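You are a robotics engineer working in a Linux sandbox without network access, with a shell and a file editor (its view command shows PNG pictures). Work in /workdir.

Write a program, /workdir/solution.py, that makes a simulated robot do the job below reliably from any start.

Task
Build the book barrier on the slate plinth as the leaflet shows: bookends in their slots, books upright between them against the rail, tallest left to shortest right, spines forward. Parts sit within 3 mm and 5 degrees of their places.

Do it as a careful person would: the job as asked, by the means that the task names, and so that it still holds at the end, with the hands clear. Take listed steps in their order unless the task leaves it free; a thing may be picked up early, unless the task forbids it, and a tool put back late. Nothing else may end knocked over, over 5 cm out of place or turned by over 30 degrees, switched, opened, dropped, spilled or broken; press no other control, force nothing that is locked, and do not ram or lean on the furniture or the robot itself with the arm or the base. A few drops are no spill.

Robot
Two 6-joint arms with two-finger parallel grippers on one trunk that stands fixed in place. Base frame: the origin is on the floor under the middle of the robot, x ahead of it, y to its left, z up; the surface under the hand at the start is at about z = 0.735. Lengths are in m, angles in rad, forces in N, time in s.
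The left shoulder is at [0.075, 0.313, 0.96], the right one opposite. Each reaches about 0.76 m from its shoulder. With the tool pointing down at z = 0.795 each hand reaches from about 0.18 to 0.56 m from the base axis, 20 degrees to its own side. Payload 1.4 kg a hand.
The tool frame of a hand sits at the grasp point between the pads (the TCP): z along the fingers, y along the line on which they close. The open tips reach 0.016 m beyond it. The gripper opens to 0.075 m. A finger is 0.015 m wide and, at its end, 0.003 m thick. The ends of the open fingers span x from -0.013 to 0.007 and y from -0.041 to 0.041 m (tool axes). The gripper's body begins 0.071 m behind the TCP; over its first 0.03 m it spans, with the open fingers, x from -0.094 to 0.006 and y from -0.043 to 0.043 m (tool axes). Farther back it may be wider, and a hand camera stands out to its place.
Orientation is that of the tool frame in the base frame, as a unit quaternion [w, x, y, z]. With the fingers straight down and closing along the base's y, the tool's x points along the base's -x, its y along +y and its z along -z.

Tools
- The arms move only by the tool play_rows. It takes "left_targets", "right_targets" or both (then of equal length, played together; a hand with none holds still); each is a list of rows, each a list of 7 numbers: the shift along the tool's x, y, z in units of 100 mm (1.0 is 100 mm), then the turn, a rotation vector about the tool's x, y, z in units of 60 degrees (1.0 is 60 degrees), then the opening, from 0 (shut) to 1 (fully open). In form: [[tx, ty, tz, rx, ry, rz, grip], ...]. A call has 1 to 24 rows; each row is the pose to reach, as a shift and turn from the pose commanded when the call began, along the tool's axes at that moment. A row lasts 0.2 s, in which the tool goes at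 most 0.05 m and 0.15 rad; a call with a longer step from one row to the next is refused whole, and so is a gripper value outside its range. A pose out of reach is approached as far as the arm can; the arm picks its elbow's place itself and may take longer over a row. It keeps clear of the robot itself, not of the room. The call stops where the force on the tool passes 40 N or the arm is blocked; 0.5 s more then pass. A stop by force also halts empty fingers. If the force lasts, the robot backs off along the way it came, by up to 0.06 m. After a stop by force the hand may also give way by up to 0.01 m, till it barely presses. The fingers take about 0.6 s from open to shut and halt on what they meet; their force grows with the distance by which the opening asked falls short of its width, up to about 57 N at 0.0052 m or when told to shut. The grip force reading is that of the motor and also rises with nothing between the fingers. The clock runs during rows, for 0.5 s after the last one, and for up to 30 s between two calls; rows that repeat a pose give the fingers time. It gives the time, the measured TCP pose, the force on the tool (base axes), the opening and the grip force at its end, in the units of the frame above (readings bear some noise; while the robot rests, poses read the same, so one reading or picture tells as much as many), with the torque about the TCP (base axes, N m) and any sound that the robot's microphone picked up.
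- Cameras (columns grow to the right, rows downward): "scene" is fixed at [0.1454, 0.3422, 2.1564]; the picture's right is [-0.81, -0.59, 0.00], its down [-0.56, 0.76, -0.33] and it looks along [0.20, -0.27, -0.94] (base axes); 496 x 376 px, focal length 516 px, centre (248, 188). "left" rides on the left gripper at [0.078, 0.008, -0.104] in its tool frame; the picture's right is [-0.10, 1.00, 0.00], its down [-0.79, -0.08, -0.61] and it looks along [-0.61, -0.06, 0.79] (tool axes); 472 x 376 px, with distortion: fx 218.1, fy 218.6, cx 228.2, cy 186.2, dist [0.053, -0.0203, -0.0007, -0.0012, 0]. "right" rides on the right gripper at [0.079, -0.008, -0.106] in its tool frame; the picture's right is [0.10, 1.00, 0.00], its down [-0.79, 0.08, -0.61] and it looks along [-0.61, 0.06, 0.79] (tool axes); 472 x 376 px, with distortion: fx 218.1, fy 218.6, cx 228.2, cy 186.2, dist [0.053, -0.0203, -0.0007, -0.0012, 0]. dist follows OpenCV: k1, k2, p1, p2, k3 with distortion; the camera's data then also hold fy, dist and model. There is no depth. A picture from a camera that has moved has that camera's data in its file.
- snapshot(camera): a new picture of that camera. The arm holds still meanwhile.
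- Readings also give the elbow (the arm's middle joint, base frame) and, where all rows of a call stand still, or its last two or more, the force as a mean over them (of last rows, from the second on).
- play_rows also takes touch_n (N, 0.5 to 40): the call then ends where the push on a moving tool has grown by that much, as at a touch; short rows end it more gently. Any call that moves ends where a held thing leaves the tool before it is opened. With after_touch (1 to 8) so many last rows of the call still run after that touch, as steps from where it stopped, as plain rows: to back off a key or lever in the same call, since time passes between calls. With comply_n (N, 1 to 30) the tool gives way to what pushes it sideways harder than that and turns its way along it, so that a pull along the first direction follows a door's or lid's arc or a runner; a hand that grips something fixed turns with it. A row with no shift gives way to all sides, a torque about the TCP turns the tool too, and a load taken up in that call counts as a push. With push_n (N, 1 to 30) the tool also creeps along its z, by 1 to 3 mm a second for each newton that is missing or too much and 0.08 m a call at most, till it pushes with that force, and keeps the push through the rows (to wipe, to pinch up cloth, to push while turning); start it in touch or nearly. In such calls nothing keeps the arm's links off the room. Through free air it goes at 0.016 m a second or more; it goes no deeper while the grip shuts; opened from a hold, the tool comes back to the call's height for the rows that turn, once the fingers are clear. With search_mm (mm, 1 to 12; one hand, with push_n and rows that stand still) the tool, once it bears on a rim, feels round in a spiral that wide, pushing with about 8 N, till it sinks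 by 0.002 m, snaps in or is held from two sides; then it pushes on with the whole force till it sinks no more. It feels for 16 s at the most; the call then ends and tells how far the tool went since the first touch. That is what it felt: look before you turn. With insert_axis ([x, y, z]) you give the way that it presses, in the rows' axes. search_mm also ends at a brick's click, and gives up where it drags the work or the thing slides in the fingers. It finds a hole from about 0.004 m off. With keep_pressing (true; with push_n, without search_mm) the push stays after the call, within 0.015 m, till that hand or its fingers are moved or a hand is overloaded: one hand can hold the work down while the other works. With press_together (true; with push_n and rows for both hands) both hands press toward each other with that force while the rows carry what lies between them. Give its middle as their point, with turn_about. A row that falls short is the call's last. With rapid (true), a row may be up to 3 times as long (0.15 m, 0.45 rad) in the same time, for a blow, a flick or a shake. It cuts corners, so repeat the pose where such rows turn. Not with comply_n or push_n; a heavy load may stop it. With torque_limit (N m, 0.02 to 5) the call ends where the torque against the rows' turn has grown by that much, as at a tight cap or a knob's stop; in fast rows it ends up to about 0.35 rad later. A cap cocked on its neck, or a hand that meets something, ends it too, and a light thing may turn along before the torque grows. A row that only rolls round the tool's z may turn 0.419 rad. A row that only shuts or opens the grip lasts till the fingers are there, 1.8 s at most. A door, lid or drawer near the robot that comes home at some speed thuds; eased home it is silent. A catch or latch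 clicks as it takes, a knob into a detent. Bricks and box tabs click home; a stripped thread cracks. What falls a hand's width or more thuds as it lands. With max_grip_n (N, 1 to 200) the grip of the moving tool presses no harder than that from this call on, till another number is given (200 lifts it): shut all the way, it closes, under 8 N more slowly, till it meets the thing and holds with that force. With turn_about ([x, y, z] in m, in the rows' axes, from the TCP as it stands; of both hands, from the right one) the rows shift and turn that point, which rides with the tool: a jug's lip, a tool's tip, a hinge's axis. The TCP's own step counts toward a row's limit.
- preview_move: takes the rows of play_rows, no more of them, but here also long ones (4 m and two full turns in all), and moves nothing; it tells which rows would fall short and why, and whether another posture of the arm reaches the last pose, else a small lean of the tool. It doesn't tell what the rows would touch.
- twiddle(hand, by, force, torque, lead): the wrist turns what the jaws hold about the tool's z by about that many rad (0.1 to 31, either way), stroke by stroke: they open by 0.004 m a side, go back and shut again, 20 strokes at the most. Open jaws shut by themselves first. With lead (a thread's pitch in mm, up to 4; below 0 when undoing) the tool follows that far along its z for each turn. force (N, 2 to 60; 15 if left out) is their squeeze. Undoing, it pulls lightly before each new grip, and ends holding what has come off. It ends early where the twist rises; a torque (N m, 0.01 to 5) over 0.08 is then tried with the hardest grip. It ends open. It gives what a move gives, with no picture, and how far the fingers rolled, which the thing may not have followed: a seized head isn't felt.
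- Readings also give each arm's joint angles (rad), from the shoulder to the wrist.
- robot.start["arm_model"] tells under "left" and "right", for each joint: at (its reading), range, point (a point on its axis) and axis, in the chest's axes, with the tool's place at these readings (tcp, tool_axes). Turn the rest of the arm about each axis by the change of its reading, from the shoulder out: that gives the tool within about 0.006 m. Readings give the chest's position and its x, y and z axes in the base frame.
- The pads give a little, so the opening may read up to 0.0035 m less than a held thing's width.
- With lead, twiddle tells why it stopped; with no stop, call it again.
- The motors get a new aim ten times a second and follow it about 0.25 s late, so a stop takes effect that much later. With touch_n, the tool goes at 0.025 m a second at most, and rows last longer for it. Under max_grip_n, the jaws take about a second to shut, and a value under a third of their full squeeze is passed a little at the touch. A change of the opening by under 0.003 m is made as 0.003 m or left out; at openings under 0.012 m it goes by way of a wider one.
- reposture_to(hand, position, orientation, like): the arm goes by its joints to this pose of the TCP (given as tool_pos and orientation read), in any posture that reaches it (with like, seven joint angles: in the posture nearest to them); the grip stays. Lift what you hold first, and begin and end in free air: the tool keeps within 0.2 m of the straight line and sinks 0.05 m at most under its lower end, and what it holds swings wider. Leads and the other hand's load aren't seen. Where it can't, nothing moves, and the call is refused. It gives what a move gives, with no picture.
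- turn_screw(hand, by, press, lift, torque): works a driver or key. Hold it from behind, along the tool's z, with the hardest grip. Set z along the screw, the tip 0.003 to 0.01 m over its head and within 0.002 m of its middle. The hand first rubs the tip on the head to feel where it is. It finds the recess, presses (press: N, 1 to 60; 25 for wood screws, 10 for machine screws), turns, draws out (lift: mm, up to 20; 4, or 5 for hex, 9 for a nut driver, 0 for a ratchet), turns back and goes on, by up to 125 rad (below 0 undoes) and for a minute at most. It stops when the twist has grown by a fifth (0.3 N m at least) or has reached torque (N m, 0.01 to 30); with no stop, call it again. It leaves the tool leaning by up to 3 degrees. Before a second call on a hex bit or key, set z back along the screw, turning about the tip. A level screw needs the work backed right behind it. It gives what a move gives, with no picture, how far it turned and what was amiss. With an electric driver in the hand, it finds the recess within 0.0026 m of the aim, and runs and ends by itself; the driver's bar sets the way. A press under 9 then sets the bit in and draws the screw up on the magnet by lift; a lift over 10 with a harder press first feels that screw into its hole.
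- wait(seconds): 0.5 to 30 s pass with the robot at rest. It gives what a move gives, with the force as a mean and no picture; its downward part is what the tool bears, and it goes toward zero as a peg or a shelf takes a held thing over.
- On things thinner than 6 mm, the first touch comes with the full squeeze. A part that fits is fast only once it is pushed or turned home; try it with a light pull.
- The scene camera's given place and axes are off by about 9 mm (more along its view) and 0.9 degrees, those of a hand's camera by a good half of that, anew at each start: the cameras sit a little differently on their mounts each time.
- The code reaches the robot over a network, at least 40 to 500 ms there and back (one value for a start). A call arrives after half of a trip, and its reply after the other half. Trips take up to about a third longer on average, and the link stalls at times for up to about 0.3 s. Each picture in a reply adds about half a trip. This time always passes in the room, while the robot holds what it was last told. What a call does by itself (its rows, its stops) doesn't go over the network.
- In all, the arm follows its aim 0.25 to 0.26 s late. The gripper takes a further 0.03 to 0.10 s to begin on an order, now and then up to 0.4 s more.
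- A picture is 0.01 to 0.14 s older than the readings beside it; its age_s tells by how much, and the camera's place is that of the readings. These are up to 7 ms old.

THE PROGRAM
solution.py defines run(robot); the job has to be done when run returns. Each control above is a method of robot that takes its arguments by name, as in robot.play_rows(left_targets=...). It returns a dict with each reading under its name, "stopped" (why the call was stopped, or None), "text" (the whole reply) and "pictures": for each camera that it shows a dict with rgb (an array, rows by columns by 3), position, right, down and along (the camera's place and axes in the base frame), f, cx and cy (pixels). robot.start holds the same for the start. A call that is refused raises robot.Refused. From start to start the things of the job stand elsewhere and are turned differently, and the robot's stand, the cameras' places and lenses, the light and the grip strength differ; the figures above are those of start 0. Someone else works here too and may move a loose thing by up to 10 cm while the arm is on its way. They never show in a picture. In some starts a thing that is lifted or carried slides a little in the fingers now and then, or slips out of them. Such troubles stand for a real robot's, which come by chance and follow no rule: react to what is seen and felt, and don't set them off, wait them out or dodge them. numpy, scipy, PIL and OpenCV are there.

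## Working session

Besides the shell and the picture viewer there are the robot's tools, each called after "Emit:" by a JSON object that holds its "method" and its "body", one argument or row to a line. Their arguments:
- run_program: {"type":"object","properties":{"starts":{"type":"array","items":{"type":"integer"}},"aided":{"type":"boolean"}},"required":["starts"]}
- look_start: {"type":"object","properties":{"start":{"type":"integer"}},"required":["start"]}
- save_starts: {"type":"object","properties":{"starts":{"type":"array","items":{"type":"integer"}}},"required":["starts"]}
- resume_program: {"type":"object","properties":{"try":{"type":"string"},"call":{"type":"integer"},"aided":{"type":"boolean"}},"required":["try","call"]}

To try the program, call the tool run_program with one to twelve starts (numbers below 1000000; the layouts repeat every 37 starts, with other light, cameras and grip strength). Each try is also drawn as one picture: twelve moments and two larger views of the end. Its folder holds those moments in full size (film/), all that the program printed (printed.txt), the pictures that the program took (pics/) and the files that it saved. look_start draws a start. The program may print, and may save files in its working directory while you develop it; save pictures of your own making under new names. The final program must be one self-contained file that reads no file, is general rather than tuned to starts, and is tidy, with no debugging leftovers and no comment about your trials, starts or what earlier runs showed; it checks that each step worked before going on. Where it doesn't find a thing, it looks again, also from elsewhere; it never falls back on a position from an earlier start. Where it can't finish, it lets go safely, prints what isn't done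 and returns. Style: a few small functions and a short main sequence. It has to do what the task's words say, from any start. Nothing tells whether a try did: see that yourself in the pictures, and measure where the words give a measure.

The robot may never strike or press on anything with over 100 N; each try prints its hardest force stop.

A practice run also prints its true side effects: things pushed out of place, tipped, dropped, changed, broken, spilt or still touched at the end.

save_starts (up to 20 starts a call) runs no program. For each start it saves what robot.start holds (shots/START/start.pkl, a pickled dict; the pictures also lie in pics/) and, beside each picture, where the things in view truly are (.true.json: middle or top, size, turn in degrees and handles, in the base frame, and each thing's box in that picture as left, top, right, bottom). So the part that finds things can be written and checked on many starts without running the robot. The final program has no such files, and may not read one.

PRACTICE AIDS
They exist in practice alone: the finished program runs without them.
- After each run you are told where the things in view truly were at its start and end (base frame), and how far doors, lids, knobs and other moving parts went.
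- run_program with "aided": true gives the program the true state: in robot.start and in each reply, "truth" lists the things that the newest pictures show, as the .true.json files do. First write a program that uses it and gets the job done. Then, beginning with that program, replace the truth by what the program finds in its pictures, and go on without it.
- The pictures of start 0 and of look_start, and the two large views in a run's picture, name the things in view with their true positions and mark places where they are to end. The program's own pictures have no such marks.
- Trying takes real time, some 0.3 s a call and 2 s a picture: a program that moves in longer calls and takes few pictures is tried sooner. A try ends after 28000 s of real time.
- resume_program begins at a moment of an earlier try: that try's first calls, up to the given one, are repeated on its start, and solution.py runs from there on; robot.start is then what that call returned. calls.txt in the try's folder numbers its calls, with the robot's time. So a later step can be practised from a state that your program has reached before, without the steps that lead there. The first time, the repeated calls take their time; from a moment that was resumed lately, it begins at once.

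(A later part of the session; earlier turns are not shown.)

```bash
cd /workdir && wc -l dev/core.py dev/task.py dev/dbg.py && cat dev/task.py
```

```text
  675 dev/core.py
  464 dev/task.py
  200 dev/dbg.py
 1339 total
# ---------------------------------------------------------------- getting about

CELL, HEADROOM, TALLEST = 0.004, 0.025, 0.21
CAMERA = box((0.06, 0.096), (-0.024, 0.024), (-0.124, -0.086))
LOOKOUTS = (((0.34, 0.08, 1.02), 15, 0), ((0.40, 0.04, 1.0), 28, 25), ((0.30, 0.22, 1.0), 30, 0),
            ((0.32, 0.40, 1.03), 22, -15))  # the left hand's position, pitch and yaw
BY_CLARITY = ("yellow", "orange", "blue", "green", "pink", "brown", "black", "white", "left bookend", "right bookend")


def shifted(T, x=0.0, y=0.0, z=0.0):
    return frame((x, y, z)) @ T


def raised(T, z):
    return shifted(T, z=z - T[2, 3])


def cells(points):
    return tuple(np.moveaxis(((points[..., :2] + (0, 0.8)) / CELL).astype(int).clip(0, 399), -1, 0))


def skyline(world):
    """A map of how high things stand, widened by a margin; a missing part might stand anywhere."""
    heights = np.full((400, 400), BOARD_Z + TALLEST * bool(world.missing()))
    for part in world.known():
        if not part.holder:
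            points = carry(part.pose(), part.edges[:, :3])
            np.maximum.at(heights, cells(points), points[:, 2])
    return cv2.dilate(heights, np.ones((9, 9)))


def route(world, arm, goal):
    """The stops on the shortest way to a pose that leads the hand over all that stands between;
    a load is lifted straight up and carried level and low."""
    start, heights = arm.tool(), skyline(world)
    bulk = [((corners[:, None] + corners) / 2).reshape(-1, 3) for corners in (*arm.solids(), CAMERA)]
    bulk += [carry(inv(start) @ part.pose(), part.edges[::5, :3]) for part in world.known() if part.holder is arm]
    bulk = np.unique(np.vstack(bulk).round(3), axis=0)

    def level(A, B):
        points = np.linspace(carry(raised(A, 0), bulk), carry(raised(B, 0), bulk), int(gap(A, B) / 0.02) + 2)
        return (heights[cells(points)] - points[..., 2]).max() + HEADROOM

    middle, routes = start @ frame(*np.split(coords(inv(start) @ goal) / 2, 2)), []
    around = box(np.arange(-0.15, 0.16, 0.05), np.arange(-0.2, 0.21, 0.04), [0])
    for via in (start, goal, *[shifted(middle, *step) for step in around if middle[0, 3] + step[0] > 0.32]):
        first, second = max(level(start, via), start[2, 3]), max(level(via, goal), goal[2, 3])
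        levels = (first, second) if arm.loads else (max(first, second),)
        stops = [raised(start, first), *[raised(via, z) for z in levels], raised(goal, second)]
        points = np.array([start, *stops, goal])[:, :3, 3]
        above = points[1:, 2] + points[:-1, 2] - 2 * points[:, 2].min()
        routes.append((norm(np.diff(points, axis=0), axis=1) @ (1 + 5 * bool(arm.loads) * above), stops))
    for _, stops in sorted(routes, key=lambda way: way[0]):
        stops = [T for T, last in zip(stops, [start, *stops]) if min(gap(T, last), gap(T, goal)) > 5 * MM]
        if all(arm.solve(T)[1] for T in stops):
            return stops
    raise Trouble(f"the {arm.side} arm finds no free way")


def travel(world, arm, goal, opening=None, within=10 * MM):
    for stop in route(world, arm, goal):
        arm.go(stop, 10 * MM)
    arm.go(goal, within, opening)


def nearer_arm(world, part):
    return world.arms["left" if part.pose()[1, 3] > world.plinth.pose()[1, 3] else "right"]


def clear_hands(world):
    """Puts down whatever the hands hold and takes them out of the way."""
    for part in world.known():
        if part.holder:
            put_back(world, part.holder, part)
    for arm in world.arms.values():
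        aside, arm.loads = hand((0.30, arm.sign * 0.38, 1.03), 40), []
        if arm.opening == 0:
            arm.set_opening(0.045)
        if gap(arm.tool(), aside) > 0.08:
            if not arm.solve(raised(arm.tool(), 1.0))[1]:  # stretched too far to rise
                arm.move(shifted(arm.tool(), -0.05, 0, 0.02))
            travel(world, arm, aside, OPEN)


# ---------------------------------------------------------------- finding the parts

def measure(world, arm, part, spread, likeness):
    """Looks for a part that may be off by so much; less of it shows in the row than when it stands free."""
    in_row = (np.abs(offset(world, part)[:2]) < (40, 8)).all()
    world.doubt(part, spread)
    return world.look(arm, part, *((0.35, 0.02) if in_row else (0.55, likeness + 0.15 * (part.name not in BOOKS))))


def confirm(world, arm, part, spread):
    """Makes sure that a part right before the hand is still there."""
    measure(world, arm, part, spread, 0.07)
    if not part.sure:
        raise Trouble(f"the {part.name} is not where it was")


def viewpoint(part):
    """Where a hand sees a part best: a book from above its spine, a bookend from the side."""
    over = hand((-0.086, 0, 0.225), 30) if part.name in BOOKS else hand((-0.045, -0.05, 0.21), 45, 35)
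    return frame(part.pose()[:3, 3]) @ over


def inspect(world, part):
    """Looks at a part from close by, follows it up if it stands elsewhere, or else forgets its place."""
    arm = nearer_arm(world, part)
    for _ in range(3):
        with suppress(Trouble):
            travel(world, arm, viewpoint(part), OPEN)
        view = measure(world, arm, part, (10, 4, 0, 0, 0, 4), 0.25)
        part.known = part.sure
        if part.sure or not world.find([view], part):
            return
    part.known = False


def survey(world, shift):
    """Looks over the table with both hands and searches the pictures for the missing parts."""
    plinth, views = world.plinth, []
    for arm in world.arms.values():
        clear_hands(world)
        for (x, y, z), pitch, yaw in LOOKOUTS:
            travel(world, arm, hand((x + shift, arm.sign * (y + shift), z), pitch, arm.sign * yaw), OPEN)
            view = world.look(arm)
            if not plinth.known and world.find([view], plinth):
                plinth.known = plinth.sure = view.placed = world.fuse(view, [plinth], least=0.55)
            elif plinth.known and not view.placed:
                view.placed = world.reorient(view, plinth)
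            views.append(view)
    found = [part for part in map(world.parts.get, BY_CLARITY) if not part.known and world.find(views, part)]
    for part in sorted(found, key=lambda part: abs(abs(part.pose()[1, 3] - plinth.pose()[1, 3]) - 0.29)):
        if part.name in BOOKS and not part.sure:
            inspect(world, part)


def locate(world, part):
    """Makes sure of where a part stands; searches the table, anew from other places, for all that is missing."""
    for shift in (0, 0.02, -0.02, 0.04):
        if world.missing():
            survey(world, shift)
        if part.known:
            inspect(world, part)
        if not world.missing():
            return
    raise Trouble(f"cannot find the {', '.join(world.missing())}")


# ---------------------------------------------------------------- handling

def places():
    """Where the parts belong, in the plinth's frame and in the leaflet's order."""
    found, y = {"left bookend": frame((SLOT_X, SLOT_Y, PLINTH_TOP - SLOT_DEPTH))}, SLOT_Y - END_THICKNESS / 2
    slack = (2 * y - sum(book[0] for book in BOOKS.values())) / (len(BOOKS) + 1)
    for name, (thickness, _, _) in BOOKS.items():
        y -= slack + thickness
        found[name] = frame((RAIL_X - BOOK_DEPTH / 2, y + thickness / 2, PLINTH_TOP))
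    return found | {"right bookend": shifted(found["left bookend"], y=-2 * SLOT_Y)}


PLACES = places()


def offset(world, part):
    """How a part lies against its place, in mm and degrees."""
    return coords(inv(world.plinth.pose() @ PLACES[part.name]) @ part.pose()) / np.repeat([MM, DEG], 3)


def in_place(world, part):
    return part.known and (np.abs(offset(world, part)) < (3, 3, 3.5, 5, 5, 5)).all()


def standing(world, T):
    """The upright pose on the plinth or the board under this one."""
    on_plinth = (np.abs((inv(world.plinth.pose()) @ T)[:2, 3]) < (0.066, 0.146)).all()
    return frame((*T[:2, 3], BOARD_Z + PLINTH_TOP * on_plinth), (0, 0, np.arctan2(T[1, 0], T[0, 0])))


def weight(part):
    return 5600 * np.prod(part.size) if part.name in BOOKS else 5.4


def bear(arm, part, push=(0, 0, 0), at=(0, 0, 0)):
    """Lets the arm's commands allow for a held part's weight, and for a push that it is to give with a point of it."""
    middle = (0, 0, part.size[2] / 2) if part.name in BOOKS else (0.009, 0, 0.07)
    points = carry(inv(arm.tool()) @ part.pose(), np.array([middle, at]))
    arm.loads = list(zip(-np.array([(0, 0, weight(part)), push]), points))


def bringing(arm, part, T):
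    """The tool's pose that brings the held part to this pose."""
    return T @ inv(part.pose()) @ arm.tool()


def grips(arm, part):
    return abs(arm.read("grip_width") - part.size[1]) < 3.5 * MM


def pick_up(world, arm, part):
    """Shuts the hand on a part, which the pads centre but do not turn, and sees that it comes up."""
    arm.set_opening(0)
    if not grips(arm, part):
        raise Trouble(f"the hand did not close on the {part.name}")
    part.origin, part.imprint, inside = part.pose(), None, inv(arm.tool()) @ part.pose()
    world.put(part, inside @ frame((0, inv(inside)[1, 3], 0)), (0.7, 0.4, 0.5, 0.7, 0.3, 0.3), arm)
    part.imprint = Imprint(world.look(arm), part)
    bear(arm, part)
    arm.move(shifted(arm.tool(), z=0.016), pace=0.01)
    world.loosen(arm, 0.2 * DEG)
    world.look(arm)


def bring(world, arm, part, place):
    """Carries the held part to a pose over the plinth, and watches it in the fingers at each stop."""
    for _ in range(8):
        goal, grip = bringing(arm, part, world.plinth.pose() @ place), part.T
        for stop in (*route(world, arm, goal), goal):
            bear(arm, part)
            arm.move(stop)
            world.look(arm)
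            if gap(part.T, grip) > 3 * MM:
                break
            arm.close_in(stop, 8 * MM)
        else:
            return
    raise Trouble(f"the {part.name} keeps sliding")


def let_go(world, arm, part):
    """Opens the hand on a part that stands."""
    arm.loads, T = [], standing(world, part.pose())
    arm.set_opening(part.size[1] + 0.016)
    world.put(part, T, (2, 0.7, 0, 0, 0, 0.7))


def refuge(world, arm, part):
    """Where to put a held part down: where it rests, where it was taken from or, a bookend, behind the plinth."""
    here = standing(world, part.pose())
    if gap(here, part.pose()) < 0.012 and (part.name in BOOKS or here[2, 3] < BOARD_Z + MM):
        return here
    if part.name in BOOKS or norm((here - part.origin)[:2, 3]) < 0.025:
        return part.origin
    return world.plinth.pose() @ frame((0.135, 0.155 * arm.sign, 0))


def put_back(world, arm, part):
    """Stands a part down by feel, and as upright as the wrist allows; from there it rocks onto its foot."""
    if grips(arm, part):
        spot, heel = refuge(world, arm, part), frame((part.size[0] / 2, 0, 0))
        tilt = max(np.arccos(-bringing(arm, part, spot)[2, 2]) - 62 * DEG, 0)
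        goal = bringing(arm, part, spot @ heel @ frame(turn=(0, tilt, 0)) @ inv(heel))
        with suppress(Trouble):
            bear(arm, part)
            if gap(arm.tool(), goal) > 0.025:
                travel(world, arm, shifted(goal, z=0.01))
        with suppress(Trouble):
            arm.loads, over, height = [], arm.tool(), np.inf
            while arm.tool()[2, 3] < height - 2 * MM:
                height = arm.tool()[2, 3]
                arm.move(raised(over, height - 0.01), pace=0.01)
            arm.move(arm.tool(), pace=0.01)
    let_go(world, arm, part)


# ---------------------------------------------------------------- books

PITCH, GRIP_HEIGHT, FINGERTIP = 48, 0.108, 0.017  # at this pitch the tips lie so far ahead of the TCP
GRIPPABLE = 24  # mm that a book has to stick out of the row


def at_spine(book, depth, lift=0.0):
    """The tool's pose with the TCP so deep inside a book's spine."""
    return book.pose() @ hand((depth - BOOK_DEPTH / 2, 0, GRIP_HEIGHT + lift), PITCH)


def grip_book(world, arm, book):
    confirm(world, arm, book, (6, 3, 0, 0, 0, 0.3))
    arm.go(at_spine(book, 0.006), 2.5 * MM, book.size[1] + 0.016, pace=0.012)
    pick_up(world, arm, book)


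def stick_out(arm, book):
    """How far to stand a held book out of the row: the fingers stay clear of its neighbour, with room for a push."""
    return max((inv(book.pose()) @ arm.tool())[0, 3] + BOOK_DEPTH / 2 + FINGERTIP + 0.005, 0.035)


def set_down(world, arm, book):
    """Stands the held book in its lane, in small hops until it is right."""
    correction = np.array([0, 1.5, 0, 0, 0, 0])
    for hop in range(9):
        out = stick_out(arm, book)
        target = shifted(PLACES[book.name], -out) @ frame(*np.split(correction * np.repeat([MM, DEG], 3), 2))
        goal = bringing(arm, book, world.plinth.pose() @ target)
        bear(arm, book)
        arm.move(shifted(goal, 0, -0.006, 0.01))
        arm.move(goal, pace=0.005)
        arm.loads = []
        arm.move(shifted(goal, z=-0.002), pace=0.01)
        seen = world.look(arm).placed
        off = offset(world, book) + (out / MM, 0, 0, 0, 0, 0)
        if seen and (np.abs(off) < np.multiply((3, 0.7, 2.5, 1.2, 2.5, 1.2), 1 + 0.2 * hop)).all():
            break
        correction -= 0.65 * off.clip(-4, 4) * (1, 1, 0, 1, 0, 1)
    let_go(world, arm, book)
    arm.go(at_spine(book, -FINGERTIP - 0.008), 3 * MM, pace=0.015)
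    world.look(arm, book)
    if not book.sure or abs(offset(world, book)[1]) > 3:
        raise Trouble(f"the {book.name} book does not stand in its lane")


def push(world, arm, book, to):
    """Pushes a standing book with two fingertips, which square it, to so many mm beyond its place, and looks at it."""
    place, touch = world.plinth.pose() @ PLACES[book.name], inv(book.pose()) @ at_spine(book, -FINGERTIP)
    x, y = offset(world, book)[:2] * MM
    arm.go(at_spine(book, -FINGERTIP - 0.005), 2 * MM, 0.012)
    arm.loads = [(np.array([-0.5 * weight(book), 0, 0]), np.array([-0.007, 0, 0.016]))]
    arm.move(shifted(place @ touch, to * MM, y), pace=0.005)
    felt, arm.loads = coords(inv(place) @ arm.tool() @ inv(touch)), []
    world.put(book, place @ frame((min(max(felt[0], x), 0), y, 0), (0, 0, felt[5] * (to < 0))), (2, 1, 0, 0, 0, 0.2))
    arm.move(at_spine(book, -FINGERTIP - 0.012, 0.004), pace=0.015)
    world.look(arm, book, 0.35)
    if not book.sure:
        raise Trouble(f"the {book.name} book is not where it was pushed")


def line_up(world, arm, book):
    """Squares a book that sticks out of the row, which shows where it heads, and stands it anew until that is right."""
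    for within in (0.9, 1.2, 1.5, 2):
        push(world, arm, book, offset(world, book)[0] + 6)
        ahead, aside, *_, turn = offset(world, book)
        if abs(aside + turn * DEG * 45) < within or ahead > -GRIPPABLE:
            return
        arm.set_opening(book.size[1] + 0.016)
        grip_book(world, arm, book)
        set_down(world, arm, book)


def place_book(world, book):
    arm, (ahead, aside, *_) = nearer_arm(world, book), offset(world, book)
    travel(world, arm, at_spine(book, -0.028, 0.012), book.size[1] + 0.016, 4 * MM)
    if ahead < -GRIPPABLE or abs(aside) > 8:
        grip_book(world, arm, book)
        bring(world, arm, book, shifted(PLACES[book.name], -0.035, -0.022, 0.026))
        set_down(world, arm, book)
        line_up(world, arm, book)
    else:
        confirm(world, arm, book, (3, 1.5, 0, 0, 0, 0.3))
    push(world, arm, book, 4)
    if offset(world, book)[0] < -2:
        raise Trouble(f"the {book.name} book is not at the rail")
    at_rail = shifted(PLACES[book.name], y=offset(world, book)[1] * MM)
    world.put(book, world.plinth.pose() @ at_rail, (0.3, 0.5, 0, 0, 0, 0.2))
    book.sure = True


# ---------------------------------------------------------------- bookends

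def grip_end(world, arm, end):
    travel(world, arm, end.pose() @ hand((-0.02, 0, END_HEIGHT + 0.005), 45), OPEN, 4 * MM)
    confirm(world, arm, end, (2, 3, 0, 0, 0, 1))
    arm.go(end.pose() @ hand((0.017, 0, END_HEIGHT - 0.009), 45), 2 * MM, 0.04, pace=0.012)
    pick_up(world, arm, end)


def tilted(sign, x, y, z, pitch=4, lean=8, yaw=0):
    """A bookend's pose, tipped back and outward, with its lowest corner so many mm back, outward and up
    from that corner of the slot's rim."""
    corner = frame((0.045, sign * END_THICKNESS / 2, 0))
    at = frame((SLOT_X + x * MM, sign * (SLOT_Y + y * MM), PLINTH_TOP + z * MM))
    return at @ corner @ frame(turn=DEG * np.array([-sign * lean, pitch, yaw])) @ inv(corner)


def insert(world, arm, end):
    """Drops a corner of the held bookend into its slot, presses it into the slot's corner and sets it upright."""
    def press(pose, back=0.0, outward=0.0, down=2.0):
        bear(arm, end, (back, arm.sign * outward, -down), (0.045, arm.sign * END_THICKNESS / 2, 0))
        arm.move(bringing(arm, end, world.plinth.pose() @ tilted(arm.sign, *pose)), pace=0.005)

    foot = box((-0.045, 0.045), (-END_THICKNESS / 2, END_THICKNESS / 2), [0])
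    beside = tilted(arm.sign, -8, 26, 23, lean=0)  # tipped back, it would land on its heel and stay standing
    if arm.side == "right":  # with the books gone, it can leave its holder lengthwise
        bring(world, arm, end, shifted(beside, y=min(offset(world, end)[1] + 26, 0) * MM))
    bring(world, arm, end, beside)
    for inward, outward in ((5, 1.5), (8, 2), (3, 2.5), (12, 2.5), (18, 2)):
        press((-8, 14, 18), down=0)
        world.look(arm)
        press((-8, 5, 6), down=0)
        press((-8, -inward, 4), down=0)
        press((-8, -inward, -1), down=1.5)
        press((-8, 0, -4, 4, 7), outward=outward)
        world.look(arm)
        press((0, 0, -5, 4, 3), back=2.5, outward=0.3)
        press((0, 0, -7, 2, 1), back=2)
        for yaw, back in ((0, 0), (1.5, 2), (-1.5, 2), (0, -1)):
            press((0, 0, -8, 0, 0, yaw), back)
            world.look(arm)
            if carry(inv(world.plinth.pose()) @ end.pose(), foot)[:, 2].max() < PLINTH_TOP - 4 * MM:
                return
        bear(arm, end)
        arm.move(shifted(arm.tool(), z=0.018))
    raise Trouble(f"the {end.name} does not go into its slot")


def place_end(world, end):
    arm = world.arms[end.name.split()[0]]
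    if not in_place(world, end):
        grip_end(world, arm, end)
        insert(world, arm, end)
        bear(arm, end)
        arm.move(arm.tool(), pace=0.005)
        arm.set_opening(END_THICKNESS + 0.016)
        arm.loads = []
        world.put(end, world.plinth.pose() @ PLACES[end.name], (0.4, 0.4, 0.4, 0.4, 0.4, 0.4))
        arm.move(shifted(arm.tool(), -0.03, 0, 0.04))
    travel(world, arm, viewpoint(end), OPEN)
    world.doubt(end, (0, 0, 3, 1, 1, 0))
    world.look(arm, end)
    if not (end.sure and in_place(world, end)):
        raise Trouble(f"the {end.name} is not seated")


# ---------------------------------------------------------------- the job

def install(world, part):
    """Gets a part into its place, starting over where a step fails."""
    for _ in range(6):
        try:
            clear_hands(world)
            locate(world, part)
            (place_book if part.name in BOOKS else place_end)(world, part)
            part.fixed = True
            return
        except Trouble as trouble:
            print(f"Starting over with the {part.name}: {trouble}.")
    raise Trouble(f"the {part.name} could not be placed")


def review(world):
    """Measures the finished row once more from above, each half with the hand on its side."""
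    for arm in world.arms.values():
        clear_hands(world)
        travel(world, arm, world.plinth.pose() @ hand((-0.086, arm.sign * 0.06, 0.25), 30), OPEN)
        half = [world.parts[name] for name, place in PLACES.items() if place[1, 3] * arm.sign > 0]
        for part in half:
            world.doubt(part, (1.5, 0.4, 0, 0, 0, 0))
        view = world.look(arm)
        for part in half:
            part.fixed = part.sure or world.fuse(view, [part], least=0.3) or part.match > 0.2


def run(robot):
    world = World(robot)
    try:
        for name in PLACES:
            install(world, world.parts[name])
        review(world)
    except (Trouble, robot.Refused) as trouble:
        print(f"Stopped: {trouble}.")
    with suppress(Trouble, robot.Refused):
        clear_hands(world)
    undone = [name for name in PLACES if not (world.parts[name].fixed and in_place(world, world.parts[name]))]
    print(f"Not seen in place: {', '.join(undone)}." if undone else "The barrier stands; all parts are in place.")
```

```bash
cd /workdir && sed -n 1,360p dev/core.py
```

```text
"""Builds the book barrier: the left bookend, the books from the tallest to the shortest, the right bookend.

The hand cameras match models of the parts to their pictures, which also corrects the arms' readings.
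Books are stood on the plinth sticking out and then pushed to the rail; bookends go in corner first.
"""
from contextlib import suppress

import cv2
import numpy as np
from scipy.ndimage import gaussian_filter1d
from scipy.optimize import minimize
from scipy.spatial import ConvexHull
from scipy.spatial.transform import Rotation

MM, DEG = 0.001, np.pi / 180
UP, ROUND = (0, 0, 1), ((0, 1), (1, 3), (3, 2), (2, 0))
inv, norm = np.linalg.inv, np.linalg.norm

# The kit. Sizes are in m, colours are shares of the table's white.
BOARD_Z = 0.744
PLINTH_TOP, RAIL_X, SLOT_X, SLOT_Y, SLOT_DEPTH = 0.024, 0.056, -0.0048, 0.1194, 0.013
BOOK_DEPTH, END_THICKNESS, END_HEIGHT = 0.112, 0.018, 0.165
SLOPE = (-0.045, 0, 0.03), (0.009, 0, END_HEIGHT)  # a bookend's sloping front
COVER, SPINE, SUNK = 0.002, 0.004, 0.003
BOOKS = {  # thickness, height, colour
    "black": (0.030, 0.186, (0.34, 0.33, 0.33)),
    "white": (0.026, 0.178, (1.10, 1.07, 1.03)),
    "green": (0.028, 0.170, (0.35, 0.53, 0.37)),
    "yellow": (0.024, 0.162, (1.00, 0.86, 0.30)),
    "blue": (0.027, 0.154, (0.40, 0.50, 0.70)),
    "pink": (0.024, 0.146, (0.98, 0.67, 0.74)),
    "brown": (0.026, 0.138, (0.68, 0.48, 0.36)),
    "orange": (0.025, 0.130, (1.05, 0.51, 0.31)),
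}
PAGES, GRANITE = (0.97, 0.90, 0.78), (0.78, 0.71, 0.57)
SLATE, WOOD = (0.36, 0.36, 0.375), (0.48, 0.34, 0.19)

# The outline of the open left gripper as its camera sees it: both ends of each line, in mm, tool axes.
FINGER_LINES = MM * np.array([
    (6, 41, 11.3, 6, 45.4, -13), (6, 47.5, -17.4, 6, 60.5, -48.4), (2, 62.7, -68.3, -35, 63, -68.1),
    (-10.2, 37.6, 10.2, -22.9, 37.9, -3.3), (-28.4, 38.3, -9.6, -46, 39.5, -29.1),
    (6, -41, 11.3, 6, -45.4, -13), (6, -47.6, -17.5, 6, -61.6, -50.9), (2, -62.5, -61.2, -35, -62.2, -61.3),
    (-10.2, -37.6, 10.2, -22.9, -37.9, -3.3), (-28.4, -38.3, -9.6, -50.2, -39.8, -33.8),
    (6, 5.5, -62.9, 6, 26.5, -62.9), (-1.3, -18, -69.6, -1.3, 1.4, -69.6)]).reshape(-1, 2, 3)
FINGER = MM * np.array([(x, y, z) for z, far, thick in ((16, -7, 3), (-52, -67, 25), (-68, -78, 25))
                        for x in (6, far) for y in (0, thick)])
OPEN = 0.075
STIFFNESS = np.array([80, 80, 80, 80, 10, 10, 10])  # of the joints, in N m per rad
PLAY = 0.25 * DEG  # how much of a joint's error changes with the posture


class Trouble(Exception):
    """A step did not work."""


# ---------------------------------------------------------------- geometry

def frame(shift=(0, 0, 0), turn=(0, 0, 0)):
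    T = np.eye(4)
    T[:3, :3], T[:3, 3] = cv2.Rodrigues(np.array(turn, float))[0], shift
    return T


def coords(T):
    """The shift and the rotation vector of a frame."""
    return np.r_[T[:3, 3], Rotation.from_matrix(T[:3, :3]).as_rotvec()]


def gap(T, other):
    """How far two poses lie apart, a degree counting as a millimetre."""
    return norm(coords(inv(T) @ other) * np.repeat([1, MM / DEG], 3))


def hand(position, pitch, yaw=0):
    """A tool pose: fingers down and closing along y, then pitched forward and turned left by so many degrees."""
    return frame(position, (0, 0, yaw * DEG)) @ frame(turn=(0, np.pi - pitch * DEG, 0))


def carry(T, points):
    return points @ T[:3, :3].T + T[:3, 3]


def twists(T):
    """The twists (v, w) of shifts along and turns about the axes of a frame, one to a column."""
    return np.block([[T[:3, :3], np.cross(T[:3, 3], T[:3, :3].T).T], [np.zeros((3, 3)), T[:3, :3]]])


def box(xs, ys, zs):
    return np.array([(x, y, z) for x in xs for y in ys for z in zs], float)


def edge(a, b, faces=(UP, UP), facing=(1, 2)):
    """Points along an edge, each with its direction, the normals of the two faces that meet there,
    and the least and the most of these that may face the camera for the edge to show."""
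    a, b = np.array(a), np.array(b)
    points = np.linspace(a, b, max(2, int(norm(b - a) / (2 * MM))) + 2)[1:-1]
    return np.c_[points, np.tile(np.r_[(b - a) / norm(b - a), *faces, facing], (len(points), 1))]


def hull_edges(corners):
    hull = ConvexHull(corners)
    normals = hull.equations[:, :3]
    return [edge(*corners[np.intersect1d(hull.simplices[i], hull.simplices[j])], normals[[i, j]])
            for i, near in enumerate(hull.neighbors) for j in near if j > i and normals[i] @ normals[j] < 0.999]


def book_edges(thickness, height):
    """A hardback's edges; on its top, the borders between the cover and the sunken pages show best."""
    x, y, low, back = BOOK_DEPTH / 2, thickness / 2, height - SUNK, (-1, 0, 0)
    inner, spine = y - COVER, SPINE - x
    edges = [edge((-x, -y, 0), (-x, y, 0), (back, back)), edge((-x, -y, height), (-x, y, height), (back, UP), (1, 1)),
             edge((spine, -inner, height), (spine, inner, height), (back, UP), (2, 2)),
             edge((x - SUNK, -inner, low), (x - SUNK, inner, low))]
    mark = box([-x], (-0.32 * y, 0.32 * y), (0.024 * height, 0.057 * height))  # the publisher's, on the spine
    edges += [edge(mark[i], mark[j], (back, back)) for i, j in ROUND]
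    for k in (1, -1):
        out = (0, k, 0)
        edges += [edge((end * x, k * y, 0), (end * x, k * y, height), (out, (end, 0, 0))) for end in (1, -1)]
        edges += [edge((-x, k * y, 0), (x, k * y, 0), (out, out)),
                  edge((-x, k * y, height), (x, k * y, height), (out, UP), (1, 1)),
                  edge((spine, k * inner, height), (x, k * inner, height), (out, UP), (2, 2)),
                  edge((spine, -k * inner, low), (x - SUNK, -k * inner, low), (out, UP), (2, 2))]
    return edges


class Part:
    """A rigid thing made of coloured convex solids, with the edges and surface spots that it is known by."""

    def __init__(self, name, solids, edges, size=None):
        self.name, self.size = name, size
        self.T, self.state = np.eye(4), np.zeros(6)  # its pose, and the filter's correction to it
        self.holder, self.imprint, self.origin = None, None, None
        self.known, self.sure, self.fixed = False, False, size is None
        self.shown, self.fit, self.match = 0, 0.0, 0.0  # edge points in the last picture, and how well it agreed
        self.edges, self.edge_ids = np.vstack(edges), np.repeat(range(len(edges)), [len(e) for e in edges])
        self.hulls, spots, rng = [], [], np.random.default_rng(0)
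        for corners, colour in solids:
            hull = ConvexHull(corners)
            self.hulls.append(np.unique(hull.equations.round(7), axis=0))
            for (a, b, c), normal in zip(corners[hull.simplices], hull.equations[:, :3]):
                paint = PAGES if name in BOOKS and max(normal[0], normal[2]) > 0.5 else colour
                area = norm(np.cross(b - a, c - a)) * (0.35 if paint is PAGES else 1)
                if abs(normal[1]) > 0.5:  # sides lie in shade and are often hidden
                    paint, area = np.multiply(paint, 0.6), area * (0.03 if name in BOOKS else 0.5)
                spots += [np.r_[w @ [a, b, c], normal * area, paint] for w in rng.dirichlet((1, 1, 1), 16)]
        self.spots = rng.permutation([spot for spot in spots if spot[3] < 1e-9 and spot[5] > -1e-9])

    def pose(self):
        return (self.holder.tool() if self.holder else np.eye(4)) @ self.T @ frame(*np.split(self.state, 2))

    def hides(self, eye, points):
        back = inv(self.pose())
        eye = carry(back, eye)
        rays = carry(back, points) - eye
        reach, hidden = 1 - 3 * MM / norm(rays, axis=1), np.zeros(len(points), bool)
        for planes in self.hulls:
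            rate = rays @ planes[:, :3].T + 1e-12
            meet = -(planes[:, :3] @ eye + planes[:, 3] + 0.2 * MM) / rate
            hidden |= np.where(rate < 0, meet, 0).max(1).clip(0) < np.minimum(np.where(rate > 0, meet, 9).min(1), reach)
        return hidden


def make_kit():
    slab = box((-0.066, 0.066), (-0.146, 0.146), (0, PLINTH_TOP))
    rail = box((RAIL_X - MM, 0.066), (-0.1452, 0.1452), (PLINTH_TOP - 0.0005, 0.0517))
    edges = [e for e in hull_edges(slab) + hull_edges(rail) if e[0, 2] > PLINTH_TOP - 0.0001]
    for k in (1, -1):
        rim = box((-0.0455, 0.0455), (-0.0095, 0.0095), [0]) + (SLOT_X, k * SLOT_Y, PLINTH_TOP)
        edges += [edge(rim[i], rim[j]) for i, j in ROUND]
    kit = [Part("plinth", [(slab, SLATE), (rail, WOOD)], edges)]
    for name, (thickness, height, colour) in BOOKS.items():
        size = (BOOK_DEPTH, thickness, height)
        kit.append(Part(name, [(box((-0.5, 0.5), (-0.5, 0.5), (0, 1)) * size, colour)], book_edges(*size[1:]), size))
    outline = ((-0.045, 0, 0), (0.045, 0, 0), (0.045, 0, END_HEIGHT), *SLOPE)
    wedge = np.array([(x, y * END_THICKNESS, z) for x, _, z in outline for y in (-0.5, 0.5)])
    for name in ("left bookend", "right bookend"):
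        kit.append(Part(name, [(wedge, GRANITE)], hull_edges(wedge), (0.09, END_THICKNESS, END_HEIGHT)))
    return {part.name: part for part in kit}


# ---------------------------------------------------------------- the arms

class Arm:
    """One arm. Poses given to it are true ones; it allows for the errors of its joint readings."""

    def __init__(self, robot, side):
        self.robot, self.side, self.sign, self.reply = robot, side, 1 if side == "left" else -1, robot.start
        model, chest = robot.start["arm_model"][side], np.array(robot.start["chest position"])
        self.at, self.axes, self.points = np.array(model["at"]), np.array(model["axis"]), model["point"] + chest
        self.ranges = np.array(model["range"])
        self.home = frame(model["tcp"] + chest, Rotation.from_matrix(np.transpose(model["tool_axes"])).as_rotvec())
        self.mount = inv(self.read_pose()) @ camera_frame(robot.start["pictures"][side])
        self.state = np.zeros(26)  # joint offsets, joint play, the shoulder's shift and turn, the camera's
        self.opening, self.white, self.seen_at = OPEN, None, self.joints()
        self.aim, self.loads = self.read_pose(), []  # the commanded pose; forces and the tool's points where they act
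        self.outline = Part("fingers", [], [edge(a, b, facing=(0, 2)) for a, b in FINGER_LINES * (1, self.sign, 1)])
        self.outline.holder = self

    def read(self, what):
        return np.array(self.reply[f"{self.side}_{what}"])

    def joints(self):
        return self.read("joint angles")

    def read_pose(self):
        return frame(self.read("tool_pos"), Rotation.from_quat(np.roll(self.read("orientation"), -1)).as_rotvec())

    def chain(self, joints):
        """The tool frame at these joint angles, and the twists of the joints."""
        T, columns = np.eye(4), []
        for axis, point, angle in zip(self.axes, self.points, joints - self.at):
            columns.append(np.r_[np.cross(carry(T, point), T[:3, :3] @ axis), T[:3, :3] @ axis])
            T = T @ frame(point) @ frame(turn=axis * angle) @ frame(-point)
        return T @ self.home, np.transpose(columns)

    def true_chain(self, joints):
        T, J = self.chain(joints + self.state[:7] + self.state[7:14])
        return frame(self.state[14:17], self.state[17:20]) @ T, J

    def error(self, joints):
        """What takes the tool from where it is read to where it is, at these joint readings."""
        return self.true_chain(joints)[0] @ inv(self.chain(joints)[0])

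    def tool(self):
        return self.error(self.joints()) @ self.read_pose()

    def solve(self, goal):
        """The joint readings at which the tool truly has this pose, and whether the arm gets there with ease."""
        joints = self.joints()
        for _ in range(30):
            T, J = self.true_chain(joints)
            J = np.vstack([J[:3] + np.cross(J[3:].T, T[:3, 3]).T, 0.3 * J[3:]])
            miss = np.r_[goal[:3, 3] - T[:3, 3], 0.3 * coords(goal @ inv(T))[3:]]
            joints = joints + np.linalg.solve(J.T @ J + 1e-4 * np.eye(7), J.T @ miss).clip(-0.3, 0.3)
            if norm(miss) < MM:
                break
        room = np.minimum(joints - self.ranges[:, 0], self.ranges[:, 1] - joints)[self.axes.any(1)]
        return joints, norm(miss) < MM and room.min() > 0.1 and joints[3] > 0.4

    def aim_for(self, goal):
        """The pose to command for the tool to come to this true pose, with the soft joints giving way to its loads."""
        joints = self.solve(goal)[0]
        T, J = self.chain(joints)
        torques = sum(J.T @ np.r_[force, np.cross(carry(T, point), force)] for force, point in self.loads)
        return self.chain(joints - torques / STIFFNESS)[0] @ inv(T) @ inv(self.error(joints)) @ goal

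    def play(self, aim, opening=None, pace=0.04):
        """Commands a straight move, at most so far in each row, and gently with a load."""
        self.opening = self.opening if opening is None else opening
        way, pace = coords(inv(self.aim) @ aim), min(pace, 0.014) if self.loads else pace
        count = int(np.clip(np.ceil(max(norm(way[:3]) / pace, norm(way[3:]) / 0.13)), 1, 23))
        rows = [[*(10 * step[:3]).tolist(), *(step[3:] / (60 * DEG)).tolist(), min(1.0, float(self.opening / OPEN))]
                for step in np.linspace(0 * way, way, count + 1)[1:]]
        self.reply = self.robot.play_rows(**{f"{self.side}_targets": rows + rows[-1:]})
        if self.reply["stopped"]:
            self.aim = self.read_pose()
            raise Trouble(self.reply["stopped"])
        self.aim = self.aim_for(self.tool()) if "out of reach" in self.reply["text"] else aim
        if gap(self.aim, aim) > 15 * MM:
            raise Trouble(f"the {self.side} arm cannot reach")

    def move(self, goal, opening=None, pace=0.04):
        self.play(self.aim_for(goal), opening, pace)

    def close_in(self, goal, within):
        """Shifts the command by most of what the tool lacks, as long as friction in the joints leaves it off."""
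        for most in (0.045, 0.035, 0.03, 0.015):
            if gap(self.tool(), goal) > most:
                raise Trouble(f"the {self.side} arm is held back")
            if gap(self.tool(), goal) > within:
                self.play(self.aim @ frame(*np.split(0.8 * coords(inv(self.tool()) @ goal), 2)))

    def go(self, goal, within=4 * MM, opening=None, pace=0.04):
        self.move(goal, opening, pace)
        self.close_in(goal, within)

    def set_opening(self, opening):
        self.play(self.aim, opening)

    def solids(self):
        """The hand's solids in the tool frame."""
        half = self.read("grip_width") / 2
        fingers = [(FINGER + (0, half, 0)) * (1, sign, 1) for sign in (1, -1)]
        return fingers + [box((-0.094, 0.006), (-0.044, 0.044), (-0.1, -0.062))]


# ---------------------------------------------------------------- seeing

def camera_frame(picture):
    axes = np.transpose([picture["right"], picture["down"], picture["along"]])
    return frame(picture["position"], Rotation.from_matrix(axes).as_rotvec())


def colour_match(seen, paint):
    """From 0 to 1: whether these are the paint's colours, in more or less light and gloss."""
    hue, own = np.diff(seen), np.diff(paint)
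    strength = ((hue * own).sum(-1) / ((own * own).sum(-1) + 1e-9)).clip(0.65, 1.35)
    off_hue = norm(hue - strength[..., None] * own, axis=-1) / (0.022 + 0.08 * norm(own, axis=-1))
    off_light = np.log((seen.mean(-1) + 0.1) / (paint.mean(-1) + 0.1)) / 0.33
    return np.exp(-0.5 * (off_hue ** 2 + off_light ** 2))


class View:
    """A picture of a hand camera."""

    def __init__(self, arm, picture, arms):
        self.arm, self.placed, rgb = arm, False, picture["rgb"].astype(np.float32)
        self.focal = np.array([picture["f"], picture.get("fy", picture["f"])])
        self.centre, self.dist = np.array([picture["cx"], picture["cy"]]) - 0.5, picture.get("dist", [0] * 5)
        if arm.white is None:
            pixels = rgb.reshape(-1, 3)
            arm.white = np.median(pixels[pixels.sum(1) > np.percentile(pixels.sum(1), 75)], axis=0)
        self.image = cv2.GaussianBlur(rgb / arm.white.astype(np.float32), (0, 0), 0.6)
        self.colours = cv2.medianBlur(self.image, 3)
        grey = np.log(self.image.mean(2) + 0.1)
        self.detail = grey - gaussian_filter1d(grey, 4, axis=0)
        self.cover(arms)

    def cover(self, arms):
        """Marks the pixels that the hands leave free."""
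        self.update()
        self.free = np.ones(self.image.shape[:2], np.uint8)
        for other in arms:
            for corners in other.solids():
                points = carry(other.tool(), corners)
                if (carry(inv(self.T), points)[:, 2] > 0.01).all():
                    cv2.fillConvexPoly(self.free, cv2.convexHull(self.project(points).astype(np.int32)), 0)
        self.free = cv2.erode(self.free, np.ones((9, 9), np.uint8))

    def update(self):
        self.T = self.arm.tool() @ self.arm.mount @ frame(self.arm.state[20:23], self.arm.state[23:])

    def project(self, points):
        local = (points - self.T[:3, 3]) @ self.T[:3, :3]
        x, y = np.moveaxis(local[..., :2] / np.maximum(local[..., 2:], 1e-3), -1, 0).clip(-9, 9)
        k1, k2, p1, p2, k3 = self.dist
        r = np.minimum(x * x + y * y, 2.2)
        gain = 1 + r * (k1 + r * (k2 + r * k3))
        bent = [x * gain + 2 * p1 * x * y + p2 * (r + 2 * x * x), y * gain + p1 * (r + 2 * y * y) + 2 * p2 * x * y]
        return np.stack(bent, -1) * self.focal + self.centre

    def shows(self, pixels, masked=True):
        """Which of these pixels lie in the picture and are not covered by a hand."""
        height, width = self.free.shape
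        u, v = np.moveaxis(pixels.round().astype(int), -1, 0)
        inside = (u > 3) & (u < width - 4) & (v > 3) & (v < height - 4)
        return inside & ((self.free[v * inside, u * inside] > 0) | (not masked))

    def visible(self, points, others):
        hidden = [other.hides(self.T[:3, 3], points) for other in others]
        return ~np.any(hidden, axis=0) if hidden else np.ones(len(points), bool)

    def likeness(self, spots, poses, others=()):
        """For each pose of these spots: how well their colours match where they show, and what share shows."""
        points = spots[:, :3] @ poses[:, :3, :3].transpose(0, 2, 1) + poses[:, None, :3, 3]
        sight = self.T[:3, 3] - points
        area = (spots[:, 3:6] @ poses[:, :3, :3].transpose(0, 2, 1) * sight).sum(2).clip(0) / norm(sight, axis=2)
        pixels = self.project(points)
        shown = self.shows(pixels) & (area > 0)
        shown[shown] = self.visible(points[shown], others)
```

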